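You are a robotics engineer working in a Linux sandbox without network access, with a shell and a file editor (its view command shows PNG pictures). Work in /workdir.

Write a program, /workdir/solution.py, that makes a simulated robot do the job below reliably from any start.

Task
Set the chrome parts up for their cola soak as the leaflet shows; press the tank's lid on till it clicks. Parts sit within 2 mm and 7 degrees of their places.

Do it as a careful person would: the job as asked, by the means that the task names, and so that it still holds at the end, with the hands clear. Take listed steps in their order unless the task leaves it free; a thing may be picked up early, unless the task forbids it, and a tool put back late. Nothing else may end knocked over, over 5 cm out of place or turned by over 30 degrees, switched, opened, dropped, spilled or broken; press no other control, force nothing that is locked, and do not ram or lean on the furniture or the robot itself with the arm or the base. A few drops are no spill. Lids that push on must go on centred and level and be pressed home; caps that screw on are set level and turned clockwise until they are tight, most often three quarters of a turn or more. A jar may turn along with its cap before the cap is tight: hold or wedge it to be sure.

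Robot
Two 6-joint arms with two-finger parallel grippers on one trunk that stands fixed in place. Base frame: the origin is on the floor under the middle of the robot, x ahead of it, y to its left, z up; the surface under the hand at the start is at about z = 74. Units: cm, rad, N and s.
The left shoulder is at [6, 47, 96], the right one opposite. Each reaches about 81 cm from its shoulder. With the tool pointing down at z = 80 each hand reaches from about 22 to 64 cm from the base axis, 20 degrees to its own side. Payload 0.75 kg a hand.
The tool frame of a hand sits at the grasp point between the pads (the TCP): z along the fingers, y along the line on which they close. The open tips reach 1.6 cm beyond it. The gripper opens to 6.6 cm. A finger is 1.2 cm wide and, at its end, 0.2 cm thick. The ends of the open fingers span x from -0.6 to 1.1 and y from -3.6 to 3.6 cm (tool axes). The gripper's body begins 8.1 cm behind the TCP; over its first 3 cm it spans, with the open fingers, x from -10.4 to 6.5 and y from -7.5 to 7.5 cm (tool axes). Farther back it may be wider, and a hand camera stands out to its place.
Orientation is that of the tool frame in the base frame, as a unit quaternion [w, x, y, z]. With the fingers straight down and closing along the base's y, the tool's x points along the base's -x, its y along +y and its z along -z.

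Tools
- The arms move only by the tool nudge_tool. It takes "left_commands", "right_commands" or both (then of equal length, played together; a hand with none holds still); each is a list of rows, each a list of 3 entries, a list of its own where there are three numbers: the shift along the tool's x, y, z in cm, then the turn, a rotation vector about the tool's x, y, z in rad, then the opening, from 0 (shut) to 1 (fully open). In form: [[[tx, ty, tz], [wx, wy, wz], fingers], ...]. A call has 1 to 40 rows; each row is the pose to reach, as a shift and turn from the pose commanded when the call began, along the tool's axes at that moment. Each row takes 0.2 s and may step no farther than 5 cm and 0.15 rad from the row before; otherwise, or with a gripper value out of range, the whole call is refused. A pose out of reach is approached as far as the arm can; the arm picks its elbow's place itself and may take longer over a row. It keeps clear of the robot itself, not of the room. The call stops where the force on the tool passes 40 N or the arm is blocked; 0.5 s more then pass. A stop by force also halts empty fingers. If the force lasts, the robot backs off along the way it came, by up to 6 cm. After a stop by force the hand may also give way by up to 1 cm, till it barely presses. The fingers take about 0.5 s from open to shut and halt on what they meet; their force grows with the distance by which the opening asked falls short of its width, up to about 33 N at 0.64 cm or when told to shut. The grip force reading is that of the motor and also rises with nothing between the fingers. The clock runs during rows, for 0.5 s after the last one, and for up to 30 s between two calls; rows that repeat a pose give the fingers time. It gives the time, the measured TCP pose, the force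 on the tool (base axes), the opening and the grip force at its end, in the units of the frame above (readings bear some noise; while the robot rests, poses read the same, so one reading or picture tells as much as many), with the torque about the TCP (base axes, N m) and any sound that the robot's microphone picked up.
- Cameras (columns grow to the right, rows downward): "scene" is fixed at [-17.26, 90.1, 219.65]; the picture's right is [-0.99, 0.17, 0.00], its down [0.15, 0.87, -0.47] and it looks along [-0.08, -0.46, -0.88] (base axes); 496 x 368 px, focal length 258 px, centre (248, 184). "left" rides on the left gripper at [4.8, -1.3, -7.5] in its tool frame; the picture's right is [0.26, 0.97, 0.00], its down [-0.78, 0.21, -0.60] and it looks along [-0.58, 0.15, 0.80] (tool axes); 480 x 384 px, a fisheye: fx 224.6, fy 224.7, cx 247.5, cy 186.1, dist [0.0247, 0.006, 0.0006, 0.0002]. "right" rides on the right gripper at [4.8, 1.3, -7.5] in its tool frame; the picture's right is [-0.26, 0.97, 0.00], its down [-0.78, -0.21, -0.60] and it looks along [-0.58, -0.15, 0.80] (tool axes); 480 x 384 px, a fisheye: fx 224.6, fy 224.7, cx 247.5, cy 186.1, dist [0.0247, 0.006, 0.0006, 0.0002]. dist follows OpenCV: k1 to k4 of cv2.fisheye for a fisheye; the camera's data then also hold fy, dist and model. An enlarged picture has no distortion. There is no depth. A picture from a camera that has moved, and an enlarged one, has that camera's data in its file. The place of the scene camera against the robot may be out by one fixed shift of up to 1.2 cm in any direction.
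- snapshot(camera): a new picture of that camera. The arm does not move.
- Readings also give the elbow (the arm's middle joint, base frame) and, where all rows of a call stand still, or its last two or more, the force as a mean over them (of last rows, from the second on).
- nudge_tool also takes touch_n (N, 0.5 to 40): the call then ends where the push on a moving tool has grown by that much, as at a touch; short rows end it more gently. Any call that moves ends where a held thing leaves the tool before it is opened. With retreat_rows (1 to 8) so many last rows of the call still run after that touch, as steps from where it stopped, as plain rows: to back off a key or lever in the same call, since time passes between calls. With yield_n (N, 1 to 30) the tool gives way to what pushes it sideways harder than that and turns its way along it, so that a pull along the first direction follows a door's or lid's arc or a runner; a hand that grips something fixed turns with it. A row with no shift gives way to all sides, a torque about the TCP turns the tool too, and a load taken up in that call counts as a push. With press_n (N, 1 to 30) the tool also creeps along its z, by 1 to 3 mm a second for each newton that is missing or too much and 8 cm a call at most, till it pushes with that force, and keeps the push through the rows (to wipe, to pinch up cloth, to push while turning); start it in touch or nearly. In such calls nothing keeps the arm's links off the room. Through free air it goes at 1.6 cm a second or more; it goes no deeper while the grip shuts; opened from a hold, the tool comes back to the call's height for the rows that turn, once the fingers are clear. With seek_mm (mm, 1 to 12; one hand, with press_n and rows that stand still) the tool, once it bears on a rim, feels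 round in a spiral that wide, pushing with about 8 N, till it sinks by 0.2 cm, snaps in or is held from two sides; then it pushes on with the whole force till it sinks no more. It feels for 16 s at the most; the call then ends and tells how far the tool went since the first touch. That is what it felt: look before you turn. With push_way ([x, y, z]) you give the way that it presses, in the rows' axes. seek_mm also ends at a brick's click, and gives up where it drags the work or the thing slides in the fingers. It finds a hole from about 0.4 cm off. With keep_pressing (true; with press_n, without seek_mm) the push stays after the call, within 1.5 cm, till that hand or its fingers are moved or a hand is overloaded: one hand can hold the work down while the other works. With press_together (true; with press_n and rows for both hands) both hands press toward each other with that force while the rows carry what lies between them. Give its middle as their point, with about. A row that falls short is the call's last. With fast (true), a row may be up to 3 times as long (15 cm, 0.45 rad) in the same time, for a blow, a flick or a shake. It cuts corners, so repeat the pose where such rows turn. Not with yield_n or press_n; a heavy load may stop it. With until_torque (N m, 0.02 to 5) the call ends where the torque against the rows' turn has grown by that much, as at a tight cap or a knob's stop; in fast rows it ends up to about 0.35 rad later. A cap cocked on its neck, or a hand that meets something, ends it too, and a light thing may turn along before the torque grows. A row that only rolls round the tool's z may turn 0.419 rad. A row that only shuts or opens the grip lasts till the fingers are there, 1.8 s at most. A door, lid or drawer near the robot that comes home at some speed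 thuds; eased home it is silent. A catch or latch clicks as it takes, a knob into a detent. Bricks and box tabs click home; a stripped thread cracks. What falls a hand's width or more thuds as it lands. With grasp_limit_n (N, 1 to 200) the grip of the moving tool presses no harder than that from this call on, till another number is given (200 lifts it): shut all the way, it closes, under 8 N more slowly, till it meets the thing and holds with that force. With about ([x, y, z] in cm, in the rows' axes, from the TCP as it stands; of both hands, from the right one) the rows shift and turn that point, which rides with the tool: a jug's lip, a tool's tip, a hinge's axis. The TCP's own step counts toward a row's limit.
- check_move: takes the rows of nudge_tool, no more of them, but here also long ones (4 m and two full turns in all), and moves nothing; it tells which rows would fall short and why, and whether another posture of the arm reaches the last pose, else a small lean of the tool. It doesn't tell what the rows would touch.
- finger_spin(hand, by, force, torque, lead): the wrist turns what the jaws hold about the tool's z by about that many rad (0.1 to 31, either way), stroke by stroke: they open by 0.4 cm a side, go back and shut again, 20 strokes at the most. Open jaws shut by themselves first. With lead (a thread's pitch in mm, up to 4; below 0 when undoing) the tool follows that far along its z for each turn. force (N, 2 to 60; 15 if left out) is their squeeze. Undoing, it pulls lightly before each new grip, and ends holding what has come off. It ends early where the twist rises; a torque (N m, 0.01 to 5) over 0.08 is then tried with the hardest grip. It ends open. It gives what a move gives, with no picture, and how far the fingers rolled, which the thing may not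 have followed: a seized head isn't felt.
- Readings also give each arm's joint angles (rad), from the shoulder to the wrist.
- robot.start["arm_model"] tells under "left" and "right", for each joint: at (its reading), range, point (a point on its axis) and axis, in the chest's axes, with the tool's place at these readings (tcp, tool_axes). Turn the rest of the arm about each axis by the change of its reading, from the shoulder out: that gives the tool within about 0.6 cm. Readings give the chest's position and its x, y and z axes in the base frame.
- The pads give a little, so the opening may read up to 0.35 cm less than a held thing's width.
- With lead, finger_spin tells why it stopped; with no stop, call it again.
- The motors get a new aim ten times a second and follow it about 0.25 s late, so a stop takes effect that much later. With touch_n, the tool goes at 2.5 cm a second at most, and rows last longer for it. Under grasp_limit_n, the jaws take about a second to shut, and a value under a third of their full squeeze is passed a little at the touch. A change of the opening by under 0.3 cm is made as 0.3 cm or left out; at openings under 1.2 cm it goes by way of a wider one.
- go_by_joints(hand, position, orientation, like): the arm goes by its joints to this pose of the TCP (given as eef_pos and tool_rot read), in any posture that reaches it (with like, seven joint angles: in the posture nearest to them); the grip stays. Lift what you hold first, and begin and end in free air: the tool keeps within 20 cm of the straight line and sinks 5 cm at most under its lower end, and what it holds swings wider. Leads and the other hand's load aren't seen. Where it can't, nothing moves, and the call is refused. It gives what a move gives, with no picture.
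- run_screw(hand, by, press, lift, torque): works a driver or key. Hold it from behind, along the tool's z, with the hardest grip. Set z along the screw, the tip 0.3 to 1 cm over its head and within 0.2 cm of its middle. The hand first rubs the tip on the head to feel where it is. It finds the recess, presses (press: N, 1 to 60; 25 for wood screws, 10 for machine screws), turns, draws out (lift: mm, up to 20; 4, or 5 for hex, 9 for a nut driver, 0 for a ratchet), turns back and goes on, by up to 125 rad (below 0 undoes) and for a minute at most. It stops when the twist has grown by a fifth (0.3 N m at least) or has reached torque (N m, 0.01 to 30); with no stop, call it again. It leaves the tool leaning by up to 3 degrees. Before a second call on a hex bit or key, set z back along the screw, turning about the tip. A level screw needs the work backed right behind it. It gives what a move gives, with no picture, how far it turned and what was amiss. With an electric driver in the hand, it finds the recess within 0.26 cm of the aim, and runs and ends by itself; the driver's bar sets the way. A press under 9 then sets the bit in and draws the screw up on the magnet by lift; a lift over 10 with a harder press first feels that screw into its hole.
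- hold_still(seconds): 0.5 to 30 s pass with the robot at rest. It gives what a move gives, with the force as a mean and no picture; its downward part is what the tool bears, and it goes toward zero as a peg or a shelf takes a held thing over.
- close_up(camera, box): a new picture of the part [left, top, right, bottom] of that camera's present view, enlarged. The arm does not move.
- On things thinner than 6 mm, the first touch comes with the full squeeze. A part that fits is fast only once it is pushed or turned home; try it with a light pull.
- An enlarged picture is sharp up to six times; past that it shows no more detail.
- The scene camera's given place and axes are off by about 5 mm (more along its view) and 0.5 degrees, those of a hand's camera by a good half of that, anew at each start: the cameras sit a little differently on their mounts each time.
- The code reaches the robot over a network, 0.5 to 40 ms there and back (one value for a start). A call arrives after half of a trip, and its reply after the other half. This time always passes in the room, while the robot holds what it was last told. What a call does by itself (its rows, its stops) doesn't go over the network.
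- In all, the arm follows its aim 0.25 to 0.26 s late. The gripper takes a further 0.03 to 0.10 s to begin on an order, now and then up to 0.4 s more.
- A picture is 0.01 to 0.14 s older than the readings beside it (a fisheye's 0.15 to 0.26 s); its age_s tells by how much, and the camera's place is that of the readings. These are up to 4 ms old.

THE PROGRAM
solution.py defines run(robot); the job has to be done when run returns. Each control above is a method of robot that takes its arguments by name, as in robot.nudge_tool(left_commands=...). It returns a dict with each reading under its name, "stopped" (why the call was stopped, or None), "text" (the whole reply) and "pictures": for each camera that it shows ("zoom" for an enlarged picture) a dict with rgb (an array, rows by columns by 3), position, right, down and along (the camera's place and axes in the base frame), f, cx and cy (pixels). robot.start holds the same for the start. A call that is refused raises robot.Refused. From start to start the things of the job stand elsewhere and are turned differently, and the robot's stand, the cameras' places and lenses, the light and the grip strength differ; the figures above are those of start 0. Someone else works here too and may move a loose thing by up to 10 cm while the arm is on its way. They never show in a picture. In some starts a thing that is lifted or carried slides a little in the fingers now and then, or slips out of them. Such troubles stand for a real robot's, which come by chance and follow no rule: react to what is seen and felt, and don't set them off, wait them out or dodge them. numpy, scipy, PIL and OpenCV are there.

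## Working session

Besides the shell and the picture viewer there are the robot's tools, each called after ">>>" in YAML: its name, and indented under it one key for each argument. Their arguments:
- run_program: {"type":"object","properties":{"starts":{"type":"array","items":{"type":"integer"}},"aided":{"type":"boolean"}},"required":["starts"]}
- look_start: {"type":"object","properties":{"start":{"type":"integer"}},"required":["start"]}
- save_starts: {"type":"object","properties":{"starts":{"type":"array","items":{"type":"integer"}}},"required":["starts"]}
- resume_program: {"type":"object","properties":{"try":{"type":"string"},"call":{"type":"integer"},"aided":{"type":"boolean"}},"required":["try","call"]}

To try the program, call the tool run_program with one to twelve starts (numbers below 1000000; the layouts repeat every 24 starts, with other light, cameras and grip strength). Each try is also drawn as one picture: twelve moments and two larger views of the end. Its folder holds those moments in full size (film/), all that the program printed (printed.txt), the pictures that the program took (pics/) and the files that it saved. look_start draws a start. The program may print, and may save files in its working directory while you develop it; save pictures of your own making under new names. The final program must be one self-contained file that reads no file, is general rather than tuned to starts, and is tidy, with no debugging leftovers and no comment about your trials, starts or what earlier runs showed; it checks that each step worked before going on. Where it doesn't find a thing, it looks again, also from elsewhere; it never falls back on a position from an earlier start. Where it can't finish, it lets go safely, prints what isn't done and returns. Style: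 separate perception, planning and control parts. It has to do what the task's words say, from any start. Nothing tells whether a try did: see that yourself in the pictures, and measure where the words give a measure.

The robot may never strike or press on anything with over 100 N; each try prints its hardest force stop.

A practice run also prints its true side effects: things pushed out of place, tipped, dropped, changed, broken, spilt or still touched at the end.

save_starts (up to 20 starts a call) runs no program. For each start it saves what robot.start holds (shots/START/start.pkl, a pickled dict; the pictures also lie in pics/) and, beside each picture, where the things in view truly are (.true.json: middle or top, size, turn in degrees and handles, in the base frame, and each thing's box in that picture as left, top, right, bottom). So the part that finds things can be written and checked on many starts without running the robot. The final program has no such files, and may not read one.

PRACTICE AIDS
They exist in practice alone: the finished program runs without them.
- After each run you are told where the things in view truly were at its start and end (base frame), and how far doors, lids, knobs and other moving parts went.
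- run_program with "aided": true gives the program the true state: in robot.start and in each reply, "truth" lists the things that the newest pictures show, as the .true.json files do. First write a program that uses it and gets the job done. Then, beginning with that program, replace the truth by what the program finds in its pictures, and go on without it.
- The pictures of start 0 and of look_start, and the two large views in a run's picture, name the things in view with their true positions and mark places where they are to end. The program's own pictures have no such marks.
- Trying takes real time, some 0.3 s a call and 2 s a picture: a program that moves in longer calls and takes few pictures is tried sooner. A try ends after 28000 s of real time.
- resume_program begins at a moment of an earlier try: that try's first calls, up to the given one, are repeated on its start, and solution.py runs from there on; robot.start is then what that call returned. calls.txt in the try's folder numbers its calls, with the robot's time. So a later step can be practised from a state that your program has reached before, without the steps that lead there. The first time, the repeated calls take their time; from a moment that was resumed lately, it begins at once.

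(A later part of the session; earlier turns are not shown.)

```bash
cd /workdir && ls -la . src && cat build.py && wc -l src/*.py
```

```text
.:
total 300
drwxr-xr-x  8 agent agent  4096 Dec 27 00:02 .
drwxr-xr-x 22 root  root   4096 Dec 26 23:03 ..
-rw-r--r--  1 agent agent  2950 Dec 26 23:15 base_dev.py
-rw-r--r--  1 agent agent   240 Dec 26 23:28 build.py
-rw-r--r--  1 agent agent   435 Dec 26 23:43 c1.py
-rw-r--r--  1 agent agent   818 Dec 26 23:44 c2.py
-rw-r--r--  1 agent agent 53462 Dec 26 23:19 cal.pkl
-rw-r--r--  1 agent agent  1484 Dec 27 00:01 d1.py
-rw-r--r--  1 agent agent  1101 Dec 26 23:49 dev_ctl.py
-rw-r--r--  1 agent agent  3216 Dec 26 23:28 dev_meas.py
-rw-r--r--  1 agent agent  1355 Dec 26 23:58 dev_survey.py
-rw-r--r--  1 agent agent  1160 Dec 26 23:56 draw.py
-rw-r--r--  1 agent agent   779 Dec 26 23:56 f1.py
-rw-r--r--  1 agent agent  1053 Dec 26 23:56 f2.py
-rw-r--r--  1 agent agent  2919 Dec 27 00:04 f3.py
-rw-r--r--  1 agent agent  1158 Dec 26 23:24 kin0.py
-rw-r--r--  1 agent agent  1846 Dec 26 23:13 layouts.py
-rw-r--r--  1 agent agent 47401 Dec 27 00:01 lib.py
-rw-r--r--  1 agent agent  2100 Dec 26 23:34 meas.py
-rw-r--r--  1 agent agent   738 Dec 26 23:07 mont.py
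drwxr-xr-x  2 agent agent  4096 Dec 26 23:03 pics
-rw-r--r--  1 agent agent  1072 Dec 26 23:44 plot.py
drwxr-xr-x 18 agent agent  4096 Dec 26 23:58 runs
drwxr-xr-x 26 agent agent  4096 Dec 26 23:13 shots
-rw-r--r--  1 agent agent 47401 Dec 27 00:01 solution.py
drwxr-xr-x  2 agent agent  4096 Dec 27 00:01 src
drwxr-xr-x  3 agent agent  4096 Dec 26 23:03 start0
-rw-r--r--  1 agent agent  1065 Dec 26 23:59 sv.py
-rw-r--r--  1 agent agent   702 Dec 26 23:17 t1.py
-rw-r--r--  1 agent agent   366 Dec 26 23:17 t2.py
-rw-r--r--  1 agent agent   501 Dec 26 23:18 t3.py
-rw-r--r--  1 agent agent  1968 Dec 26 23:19 t4.py
-rw-r--r--  1 agent agent  1871 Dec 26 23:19 t5.py
-rw-r--r--  1 agent agent   781 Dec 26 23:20 t6.py
-rw-r--r--  1 agent agent   711 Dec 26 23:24 t7.py
-rw-r--r--  1 agent agent  1260 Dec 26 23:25 t8.py
-rw-r--r--  1 agent agent  1155 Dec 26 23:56 tune.py
drwxr-xr-x  2 agent agent  4096 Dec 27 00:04 v
-rw-r--r--  1 agent agent  3962 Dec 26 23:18 vis0.py

src:
total 68
drwxr-xr-x 2 agent agent 4096 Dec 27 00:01 .
drwxr-xr-x 8 agent agent 4096 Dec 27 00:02 ..
-rw-r--r-- 1 agent agent 2320 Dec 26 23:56 10_geometry.py
-rw-r--r-- 1 agent agent 7249 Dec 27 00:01 20_shapes.py
-rw-r--r-- 1 agent agent 6266 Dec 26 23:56 30_view.py
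-rw-r--r-- 1 agent agent 7282 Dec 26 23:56 35_fit.py
-rw-r--r-- 1 agent agent 8275 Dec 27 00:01 40_find.py
-rw-r--r-- 1 agent agent 6128 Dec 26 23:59 50_kin.py
-rw-r--r-- 1 agent agent 2737 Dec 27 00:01 55_calibrate.py
-rw-r--r-- 1 agent agent 7144 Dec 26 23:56 70_arm.py
import glob,sys
parts=sorted(glob.glob('/workdir/src/*.py'))
lib=''.join(open(p).read() for p in parts)
open('/workdir/lib.py','w').write(lib)
open('/workdir/solution.py','w').write(lib+''.join('\n\n'+open(f).read() for f in sys.argv[1:]))
   94 src/10_geometry.py
  137 src/20_shapes.py
  128 src/30_view.py
  135 src/35_fit.py
  141 src/40_find.py
  141 src/50_kin.py
   63 src/55_calibrate.py
  150 src/70_arm.py
  989 total
```

```bash
cd /workdir && cat src/10_geometry.py src/20_shapes.py
```

```text
"""Sets chrome parts up for a cola soak: rack into the tank, rims, grille and bumper onto the
rack, lid pressed on, funnel into the lid.

Lengths are in cm and angles in rad. Poses are 4 x 4 matrices in the world frame, which is tied to
the grid printed on the project board and lies close to the robot's base frame.
"""
import itertools

import cv2
import numpy as np
from scipy import ndimage
from scipy.optimize import linprog
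from scipy.spatial import ConvexHull
from scipy.spatial.transform import Rotation

# ======================================================================================
# Geometry
# ======================================================================================

UP = np.array([0.0, 0.0, 1.0])
DEG = np.pi / 180


def rot_x(a):
    c, s = np.cos(a), np.sin(a)
    return np.array([[1, 0, 0], [0, c, -s], [0, s, c]])


def rot_y(a):
    c, s = np.cos(a), np.sin(a)
    return np.array([[c, 0, s], [0, 1, 0], [-s, 0, c]])


def rot_z(a):
    c, s = np.cos(a), np.sin(a)
    return np.array([[c, -s, 0], [s, c, 0], [0, 0, 1]])


def rot_exp(vector):
    return cv2.Rodrigues(np.asarray(vector, float))[0]


def rot_log(matrix):
    return Rotation.from_matrix(matrix).as_rotvec()


def pose(position=(0, 0, 0), rotation=None):
    T = np.eye(4)
    T[:3, 3] = position
    if rotation is not None:
        T[:3, :3] = rotation
    return T


def inv(T):
    return pose(-T[:3, :3].T @ T[:3, 3], T[:3, :3].T)


def apply(T, points):
    return np.asarray(points, float) @ T[:3, :3].T + T[:3, 3]


def shifted(T, shift):
    return pose(T[:3, 3] + shift, T[:3, :3])


def moved(T, step):
    """T shifted by step[:3] and turned about its own origin by step[3:], both in world axes."""
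    return pose(T[:3, 3] + step[:3], rot_exp(step[3:]) @ T[:3, :3])


def difference(A, B):
    """The step for which moved(B, step) is A."""
    return np.r_[A[:3, 3] - B[:3, 3], rot_log(A[:3, :3] @ B[:3, :3].T)]


def unit(v):
    return v / (np.linalg.norm(v, axis=-1, keepdims=True) + 1e-12)


def wrap(a, period=2 * np.pi):
    return (a + period / 2) % period - period / 2


def yaw_of(T):
    return np.arctan2(T[1, 0], T[0, 0])


def tilt_of(T):
    return np.arccos(np.clip(T[2, 2], -1, 1))


class Trouble(Exception):
    """A step did not work out; the text says what was seen or felt."""


# ======================================================================================
# The shapes of the things. Each frame has its origin under the middle and x along the length.
# ======================================================================================

BOARD_Z = 74.6
TABLE_Z = 74.0
GRID_PITCH = 2.0
FULL_OPENING = 6.6


def outline(half_x, half_y, radius, z, at=(0, 0)):
    """The corners of a level rectangle with rounded corners."""
    steps = 0 if radius == 0 else 3 if radius < 0.55 else 5 if radius < 1.2 else 8
    corners = []
    for k, (sx, sy) in enumerate(((1, 1), (-1, 1), (-1, -1), (1, -1))):
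        for a in (k + np.linspace(0, 1, steps + 1)) * np.pi / 2:
            corners.append([at[0] + sx * (half_x - radius) + radius * np.cos(a),
                            at[1] + sy * (half_y - radius) + radius * np.sin(a), z])
    return np.array(corners)


def circle(radius, z, at=(0, 0)):
    return outline(radius, radius, radius, z, at)


def block(half_x, half_y, radius, low, high, at=(0, 0)):
    return np.vstack([outline(half_x, half_y, radius, z, at) for z in (low, high)])


def turned(*profile, at=(0, 0)):
    return np.vstack([circle(radius, z, at) for radius, z in profile])


def mirrored(points, *axes):
    points = np.array(points, float)
    for axis in axes:
        points = np.vstack([points, points * np.where(np.arange(3) == axis, -1, 1)])
    return points


class Shape:
    """Convex solids and lines drawn on them, as points along all edges that a picture may show.

    Each line is a closed loop of points with the normal of the face that it lies on, or None."""

    def __init__(self, solids, lines=(), spacing=0.3, contrast=0.15):
        self.contrast = contrast
        self.planes, edges = [], []
        for corners in solids:
            hull = ConvexHull(corners)
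            normals = hull.equations[:, :3]
            self.planes.append(np.unique(hull.equations.round(5), axis=0))
            for a, neighbours in enumerate(hull.neighbors):
                for k, b in enumerate(neighbours):
                    if a < b and normals[a] @ normals[b] < 0.9999:
                        ends = corners[np.delete(hull.simplices[a], k)]
                        edges.append((*ends, normals[a], normals[b], normals[a] @ normals[b] < 0.8))
        for loop, normal in lines:
            sides = (UP, -UP) if normal is None else (normal, normal)
            edges += [(a, b, *sides, True) for a, b in zip(loop, np.roll(loop, -1, 0))][:1 if len(loop) == 2 else None]
        rows = []
        for a, b, first, second, sharp in edges:
            length = np.linalg.norm(b - a)
            count = max(1, round(length / spacing))
            rows += [np.r_[a + (b - a) * (k + 0.5) / count, unit(b - a), first, second, sharp, length / count]
                     for k in range(count) if length > 1e-3]
        rows = np.array(rows)
        self.points, self.tangents, self.first, self.second = np.split(rows[:, :12], 4, 1)
        self.sharp, self.lengths = rows[:, 12] > 0, rows[:, 13]
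        self.corners = np.vstack(list(solids) + [loop for loop, _ in lines])
        self.middle = (self.corners.max(0) + self.corners.min(0)) / 2

    def hides(self, points, eye, margin=-0.03):
        """Which points lie behind the solids as seen from the eye, all in the shape's frame."""
        hidden = np.zeros(len(points), bool)
        for planes in self.planes:
            start = points @ planes[:, :3].T + planes[:, 3] - margin
            slope = (eye - points) @ planes[:, :3].T
            t = -start / np.where(abs(slope) < 1e-9, 1e-9, slope)
            hidden |= np.where(slope < -1e-9, t, 0).max(1) < np.where(slope < -1e-9, 1, t).min(1).clip(None, 1)
        return hidden

    def distance(self, points):
        """A lower bound of each point's distance from the solids; below zero inside them."""
        return np.min([(points @ planes[:, :3].T + planes[:, 3]).max(1) for planes in self.planes], 0)

    def visible(self, eye):
        """Indices of the points on creases and silhouettes that the eye sees."""
        first, second = (((eye - self.points) * normal).sum(1) > 0 for normal in (self.first, self.second))
        index = np.nonzero((first != second) | (first & self.sharp))[0]
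        return index[~self.hides(self.points[index], eye)]


PLATE_TOP = 0.3
PEGS = [(-4.7, 0), (4.7, 0)]
GRILLE_SLOT, BUMPER_SLOT = (0, 3.6), (0, -3.6)

RACK = Shape([block(7.5, 5.5, 0.8, 0, PLATE_TOP), block(1.2, 0.5, 0.5, PLATE_TOP, 4.6),
              block(4.2, 1.0, 0, PLATE_TOP, 1.0, GRILLE_SLOT), block(6.0, 1.1, 0, PLATE_TOP, 1.0, BUMPER_SLOT)]
             + [turned((0.3, PLATE_TOP), (0.3, 1.6), (0.2, 1.8), at=peg) for peg in PEGS],
             [(outline(3.9, 0.7, 0, 1.0, GRILLE_SLOT), UP), (outline(5.7, 0.8, 0, 1.0, BUMPER_SLOT), UP)]
             + [(outline(0.2, 0.7, 0, PLATE_TOP, (x, y)), UP) for x in (-6.6, -2.4, 2.4, 6.6) for y in (-1.7, 1.7)])
RIM = Shape([turned((1.8, 0), (1.8, 1.8))], [(circle(1.6, 1.8), UP), (circle(0.34, 1.8), UP)])
GRILLE = Shape([block(3.8, 0.6, 0, 0, 3.0)])
BUMPER = Shape([mirrored([(5.3, 0.4, 0), (5.6, 0.7, 0.3), (5.6, 0.7, 1.7), (5.3, 0.4, 2.0)], 0, 1)]
               + [block(0.4, 0.7, 0.2, 1.0, 2.7, (x, 0)) for x in (-2.8, 2.8)])
LID = Shape([block(8.55, 6.55, 0.5, 0, 1.15), turned((1.5, 1.15), (1.5, 2.8))],
            [(outline(7.4, 5.4, 0, 1.15), UP), (circle(0.75, 2.8), UP)], spacing=0.4)
FUNNEL = Shape([turned((0.95, 2.0), (2.7, 3.85), (2.7, 5.1)), turned((0.95, 1.7), (0.95, 2.0)),
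                turned((0.5, 0), (0.55, 1.7))], [(circle(2.55, 5.1), UP)])
STAND = Shape([turned((2.4, 0), (2.4, 2.0))], [(circle(0.75, 2.0), UP)])
TANK = Shape([], [(outline(8.2, 6.2, 1.0, 6.2), None), (outline(7.9, 5.9, 0.7, 6.2), None)], spacing=0.4, contrast=0.06)

TANK_WALLS = Shape([block(8.2, 0.15, 0, 0, 6.2, (0, y)) for y in (-6.05, 6.05)]
                   + [block(0.15, 6.2, 0, 0, 6.2, (x, 0)) for x in (-8.05, 8.05)], spacing=1.0)

# The hand, in the tool frame. A finger's frame is shifted outward by half of the opening.
FINGERTIP = np.array([(-0.2, 0, 1.6), (0.8, 0, 1.6), (-0.2, 0.03, 1.6), (0.8, 0.03, 1.6),
                      (-1.87, 0.48, -3), (2.14, 0.48, -3), (-1.87, 1.61, -3), (1.88, 1.61, -3)])
OPEN_TIPS = Shape([(FINGERTIP + [0, 3.35, 0]) * [1, side, 1] for side in (1, -1)], contrast=0.3)
FINGER = Shape([np.vstack([FINGERTIP, [(x, 1.9, -3) for x in (-1.87, 1.88)], [(0.3, 0.15, 1.6)]]),
                np.vstack([block(2.0, 0.7, 0, -3, -3, (0.1, 1.2)), block(2.9, 1.0, 0, -8, -4.8, (0.05, 1.7))])],
               spacing=0.5)
WRIST = Shape([block(2.3, 7.5, 0, -10, -7.5), block(4.2, 2.4, 0, -13.5, -9, (-6.4, 0)),
               block(2.2, 2.7, 0, -10, -7.1, (4.5, 0)), block(3.6, 3.6, 0, -23, -10)], spacing=1.5)


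def hand_parts(tool, gap):
    """The hand's shapes with their poses; the second finger is the mirror image of the first."""
    return [(FINGER, tool @ pose((0, side * gap / 2, 0), np.diag([1, side, 1]))) for side in (1, -1)] + [(WRIST, tool)]


def resting(shape, rotation):
    """The pose in which a shape, turned so, stands on z = 0 with its middle over the origin."""
    return pose(-np.r_[(rotation @ shape.middle)[:2], (shape.corners @ rotation[2]).min()], rotation)
```

```bash
cd /workdir && cat src/30_view.py src/35_fit.py
```

```text
# ======================================================================================
# Perception: pictures and the board's grid
# ======================================================================================

class View:
    """One picture with its camera model. T is the camera's pose (x right, y down, z ahead)."""

    def __init__(self, picture, T):
        self.rgb = picture['rgb']
        self.T = T
        self.f = np.array([picture['f'], picture.get('fy', picture['f'])], float)
        self.centre = np.array([picture['cx'], picture['cy']], float) - 0.5
        self.dist = np.array(picture['dist']) if picture.get('model') == 'fisheye' else None
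        self.blockers = []
        self.features = None

    def _stretch(self, angle):
        k, a = self.dist, angle * angle
        return 1 + a * (k[0] + a * (k[1] + a * (k[2] + a * k[3])))

    def pixels(self, d):
        """Pixels of points given in the camera's frame."""
        if self.dist is None:
            return self.centre + self.f * d[..., :2] / np.maximum(d[..., 2:], 1e-3)
        radius = np.hypot(d[..., 0], d[..., 1]) + 1e-12
        angle = np.arctan2(radius, d[..., 2])
        return self.centre + self.f * d[..., :2] * (angle * self._stretch(angle) / radius)[..., None]

    def project(self, points):
        return self.pixels(apply(inv(self.T), points))

    def rays(self, uv):
        """Unit rays through pixels, in the camera's frame."""
        m = (np.asarray(uv, float) - self.centre) / self.f
        if self.dist is None:
            return unit(np.concatenate([m, np.ones_like(m[..., :1])], -1))
        radius = np.linalg.norm(m, axis=-1) + 1e-12
        angle = radius
        for _ in range(6):
            angle = radius / self._stretch(angle)
        return np.concatenate([m * (np.sin(angle) / radius)[..., None], np.cos(angle)[..., None]], -1)

    def on_plane(self, uv, z):
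        d = self.rays(uv) @ self.T[:3, :3].T
        return self.T[:3, 3] + d * ((z - self.T[2, 3]) / np.minimum(d[..., 2], -1e-3))[..., None]


def grid_strokes(view):
    """Points on thin bright lines over green: their rays, the planes through the lines, their strength."""
    image = view.rgb.astype(np.float32)
    blur = 1.0 if view.f[0] < 400 else 1.4
    soft = cv2.GaussianBlur(image, (0, 0), 2 * blur)
    green = (soft[..., 1] > 1.25 * soft[..., 0] + 3) & (soft[..., 1] > 1.05 * soft[..., 2]) & (soft[..., 1] > 18)
    green = cv2.erode(green.astype(np.uint8), np.ones((7, 7), np.uint8)) > 0
    gy, gx = np.gradient(cv2.GaussianBlur(np.log(image.sum(2) + 20), (0, 0), blur))
    (gxy, gxx), gyy = np.gradient(gx), np.gradient(gy, axis=0)
    a, b = (cv2.GaussianBlur(g, (0, 0), 1.3 * blur) for g in ((gxx - gyy) / 2, gxy))
    angle = 0.5 * np.arctan2(-b, -a)
    nx, ny = np.cos(angle), np.sin(angle)
    bend = gxx * nx * nx + 2 * gxy * nx * ny + gyy * ny * ny
    t = -(gx * nx + gy * ny) / np.minimum(bend, -1e-6)
    keep = (green & (bend * blur ** 2 < -0.006) & (np.hypot(a, b) * blur ** 2 > 0.0025)
            & (abs(t * nx) < 0.55) & (abs(t * ny) < 0.55))
    row, col = np.nonzero(keep)
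    uv = np.stack([col + (t * nx)[keep], row + (t * ny)[keep]], 1)
    rays = view.rays(uv)
    planes = unit(np.cross(rays, view.rays(uv + np.stack([-ny[keep], nx[keep]], 1))))
    steep = rays @ view.T[2, :3] < -0.4
    return rays[steep], planes[steep], -bend[keep][steep]


def fit_grid(view, origin, rough):
    """The camera's pose as the board's grid shows it, with its information matrix, or None.

    origin is a crossing of two heavy lines. With rough, view.T may be several degrees and cm out."""
    rays, planes, strength = grid_strokes(view)
    if len(rays) < 150:
        return None
    R, p = view.T[:3, :3], view.T[:3, 3] - [origin[0], origin[1], BOARD_Z]
    for scale in (0.15, 0.1, 0.08, 0.06, 0.05, 0.05) if rough else (0.05,):
        normals = planes @ R.T
        along = (abs(normals[:, 1]) < abs(normals[:, 0])).astype(int)
        error = normals[np.arange(len(along)), along]
        if rough:
            J, w = np.cross(normals, np.eye(3)[along]), 1 / (1 + (error / scale) ** 2) ** 2
            R = rot_exp(-np.linalg.solve(J.T @ (J * w[:, None]) + 0.5 * np.eye(3), J.T @ (w * error))) @ R
    keep = abs(error) < 0.15
    if keep.sum() < 100:
        return None
    rays, axis, strength = rays[keep], 1 - along[keep], strength[keep]
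    index = np.arange(len(rays))

    d = rays @ R.T
    slope, w = -d[index, axis] / d[:, 2], d[:, 2] ** 4
    heights = p[2] + np.arange(-1, 1.01, 0.025) * (2.5 if rough else 0.7)
    waves = np.stack([np.exp(2j * np.pi * (np.outer(heights, slope[axis == k]) + p[k]) / GRID_PITCH) @ w[axis == k]
                      for k in (0, 1)], 1)
    best = abs(waves).sum(1).argmax()
    p = np.r_[p[:2] - np.angle(waves[best]) * GRID_PITCH / (2 * np.pi), heights[best]]

    for scale in (4, 3, 2, 1.5, 1, 0.7, 0.5, 0.5):
        d = rays @ R.T
        reach = -p[2] / np.minimum(d[:, 2], -0.1)
        spot = (p + d * reach[:, None])[index, axis]
        G = np.eye(3)[axis]
        G[:, 2] = d[index, axis] * reach / p[2]
        per_cm = view.f[0] / reach / np.linalg.norm(G, axis=1)
        J = np.hstack([G, np.cross(d * reach[:, None], G)]) * per_cm[:, None]
        error = wrap(spot, GRID_PITCH) * per_cm
        w = np.minimum(1, per_cm / 8) ** 2 / (1 + (error / scale / max(1, view.f[0] / 400)) ** 2) ** 2
        info = J.T @ (J * w[:, None])
        step = -np.linalg.solve(info + np.diag([10, 10, 10, 2e4, 2e4, 2e4]), J.T @ (w * error))
        p, R = p + step[:3], rot_exp(step[3:]) @ R
    good = abs(error) < max(1, view.f[0] / 400)
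    if good.mean() < 0.62 or min((good & (axis == k)).sum() for k in (0, 1)) < 50:
        return None

    for k in (0, 1) if rough else ():
        clear = good & (axis == k) & (per_cm > 5)
        line = np.round(spot[clear] / GRID_PITCH).astype(int) % 5
        weight = (strength / np.minimum(per_cm, 12))[clear]
        heavy = np.array([np.median(weight[line == n]) if (line == n).sum() > 10 else 0 for n in range(5)])
        if heavy.min() == 0 or heavy.max() < 1.2 * np.sort(heavy)[-2]:
            return None
        p[k] -= GRID_PITCH * ((heavy.argmax() + 2) % 5 - 2)
    return pose(p + [origin[0], origin[1], BOARD_Z], R), info


# ======================================================================================
# Perception: fitting a shape to the edges in pictures
# ======================================================================================

def edge_features(view):
    """Brightness and two colour differences on a log scale, slightly blurred."""
    if view.features is None:
        r, g, b = np.moveaxis(np.log(view.rgb.astype(np.float32) + 14), 2, 0)
        view.features = cv2.GaussianBlur(np.dstack([(r + g + b) * 0.3, r - g, (b - g) * 0.7]), (0, 0), 0.8)
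    return view.features


def sample(image, uv):
    uv = uv.astype(np.float32)
    flat = uv.reshape(len(uv), -1, 2)
    values = cv2.remap(image, flat[..., 0], flat[..., 1], cv2.INTER_LINEAR, borderMode=cv2.BORDER_REPLICATE)
    return values.reshape(uv.shape[:-1] + image.shape[2:])


def in_sight(view, points, blockers=()):
    """Which world points are in the picture and behind neither the fingers nor the blockers."""
    local = apply(inv(view.T), points)
    uv = view.pixels(local)
    seen = ((uv > 3) & (uv < np.array(view.rgb.shape[1::-1]) - 4)).all(1) & (unit(local)[:, 2] > 0.5)
    for shape, T, margin in view.blockers + list(blockers):
        back = np.linalg.inv(T)
        seen[seen] = ~shape.hides(apply(back, points[seen]), apply(back, view.T[:3, 3]), margin)
    return seen


class Edges:
    """The picture edges that lie near a shape's visible edge points, as distances in cm across them."""

    PEAKS = 5

    def __init__(self, shape, T, views, spread, blockers):
        parts = [self._gather(shape, T, view, spread, blockers) for view in views]
        parts = [part for part in parts if part is not None]
        if not parts:
            raise Trouble('out of sight')
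        self.J, self.offsets, self.strengths, self.lengths, self.grain, self.index = map(np.concatenate, zip(*parts))
        self.weights = self.lengths / 1.5

    def _gather(self, shape, T, view, spread, blockers):
        index = shape.visible(apply(np.linalg.inv(T), view.T[:3, 3]))
        index = index[in_sight(view, apply(T, shape.points[index]), blockers)]
        if len(index) < 5:
            return None
        points, tangents = apply(T, shape.points[index]), shape.tangents[index] @ T[:3, :3].T
        across = np.cross(tangents, unit(points - view.T[:3, 3]))
        shortening = np.linalg.norm(across, axis=1)
        across = unit(across)
        J = np.hstack([across, np.cross(points - T[:3, 3], across)])
        uv = view.project(points)
        along = unit(view.project(points + 0.01 * tangents) - uv)
        normal = along[:, ::-1] * [1, -1]
        scale = ((view.project(points + 0.01 * across) - uv) * normal).sum(1) / 0.01
        normal, scale = normal * np.sign(scale)[:, None], abs(scale) + 1e-3
        reach = 2.8 * np.sqrt(((J @ spread) ** 2).sum(1)) * scale + 0.1 * scale + 2.5
        steps = np.arange(-np.ceil(min(reach.max(), 70)) - 2, np.ceil(min(reach.max(), 70)) + 2.1, 0.5)
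        sideways = np.array([-1, 0, 1])[:, None] * np.clip(0.1 * scale, 1.2, 4)[:, None, None]
        spots = uv[:, None, None] + steps[:, None, None] * normal[:, None, None] + (sideways * along[:, None])[:, None]
        strips = sample(edge_features(view), spots)
        profile = strips.mean(2)
        rise = np.linalg.norm(profile[:, 4:] - profile[:, :-4], axis=2)
        slant = np.linalg.norm(strips[:, 2:-2, 2] - strips[:, 2:-2, 0], axis=2)
        before, here, after = rise[:, :-2], rise[:, 1:-1], rise[:, 2:]
        where = steps[3:-3] + 0.25 * (before - after) / np.minimum(before - 2 * here + after, -1e-6)
        clean = np.maximum(here - 0.4 * slant[:, 1:-1], 0)
        peak = (here > before) & (here >= after) & (abs(steps[3:-3]) < reach[:, None])
        strength = peak * clean ** 2 / (clean ** 2 + shape.contrast ** 2)
        best = np.argsort(-strength * np.exp(-(steps[3:-3] / reach[:, None]) ** 2), 1)[:, :self.PEAKS]
        return (J, np.take_along_axis(where, best, 1) / scale[:, None], np.take_along_axis(strength, best, 1),
                shape.lengths[index] * shortening, np.hypot(0.025, 0.45 / scale), index)

    def support(self, steps, blur):
        """For each step of the pose: how well each picture edge lies on its edge point."""
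        miss = self.offsets - (steps @ self.J.T)[..., None]
        return self.strengths * np.exp(-0.5 * miss ** 2 / (self.grain ** 2 + blur ** 2)[:, None])

    def score(self, steps, blur):
        return self.support(steps, blur).max(-1) @ self.weights

    def climb(self, z, spread, pull, blurs):
        """Improves a step, spread @ z, against a unit normal prior on z about pull."""
        A = self.J @ spread
        for blur in blurs:
            share = self.support(spread @ z, blur)
            share /= share.sum(1, keepdims=True) + 0.25
            weight = self.weights / (self.grain ** 2 + blur ** 2)
            info = A.T @ (A * (weight * share.sum(1))[:, None]) + np.eye(len(z))
            z = np.linalg.solve(info, A.T @ (weight * (share * self.offsets).sum(1)) + pull)
        return z, info


def spread_of(R, shifts, turns, about=(0, 0, 0)):
    """A pose's uncertainty as columns of steps: along and about the axes R, turning about an offset point."""
    S = np.kron(np.eye(2), R) * np.r_[np.broadcast_to(shifts, 3), np.broadcast_to(turns, 3) * DEG]
    S[:3] -= np.cross(S[3:].T, about).T
    return S


class Fit:
    """A fitted pose, the share of its visible edges that the pictures confirm, and its uncertainty."""

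    def __init__(self, T, quality, seen, spread):
        self.T, self.quality, self.seen, self.spread = T, quality, seen, spread


def fit_shape(shape, guess, views, spread, blockers=(), starts=4):
    """The pose near the guess at which the shape's edges lie best on those of the pictures."""
    rng = np.random.default_rng(0)
    edges = Edges(shape, guess, views, spread, blockers)
    size = np.sqrt(((edges.J @ spread) ** 2).sum(1).mean())
    tries = np.vstack([np.zeros(6), rng.normal(size=(400, 6)) * rng.uniform(0.5, 1.4, (400, 1))])
    scores = np.concatenate([edges.score(part @ spread.T, 0.25 * size) for part in np.array_split(tries, 8)])
    blurs = size * np.array([0.3, 0.25, 0.2, 0.15, 0.12, 0.09, 0.06, 0.04])
    climbed = [edges.climb(z, spread, np.zeros(6), blurs)[0] for z in tries[np.r_[0, np.argsort(-scores)[:4 * starts]]]]
    climbed.sort(key=lambda z: 0.25 * z @ z - edges.score(spread @ z, 0.02))
    distinct = []
    for z in climbed:
        if len(distinct) < starts and all(abs(edges.J @ spread @ (z - other)).max() > 0.08 for other in distinct):
            distinct.append(z)
    results = []
    for z in distinct:
        for blurs in ((0.08, 0.06, 0.05, 0.04, 0.03), (0.03, 0.02, 0.01, 0, 0)):
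            edges = Edges(shape, moved(guess, spread @ z), views, spread * 0.02 / size, blockers)
            change, info = edges.climb(np.zeros(6), spread, -z, blurs)
            z = z + change
        quality = edges.score(spread @ change, 0.02) / edges.weights.sum()
        fit = Fit(moved(guess, spread @ z), quality, edges.lengths.sum(), spread @ np.linalg.cholesky(np.linalg.inv(info)))
        results.append((quality - 0.25 * z @ z / max(edges.weights.sum(), 8), fit))
    return max(results, key=lambda result: result[0])[1]
```

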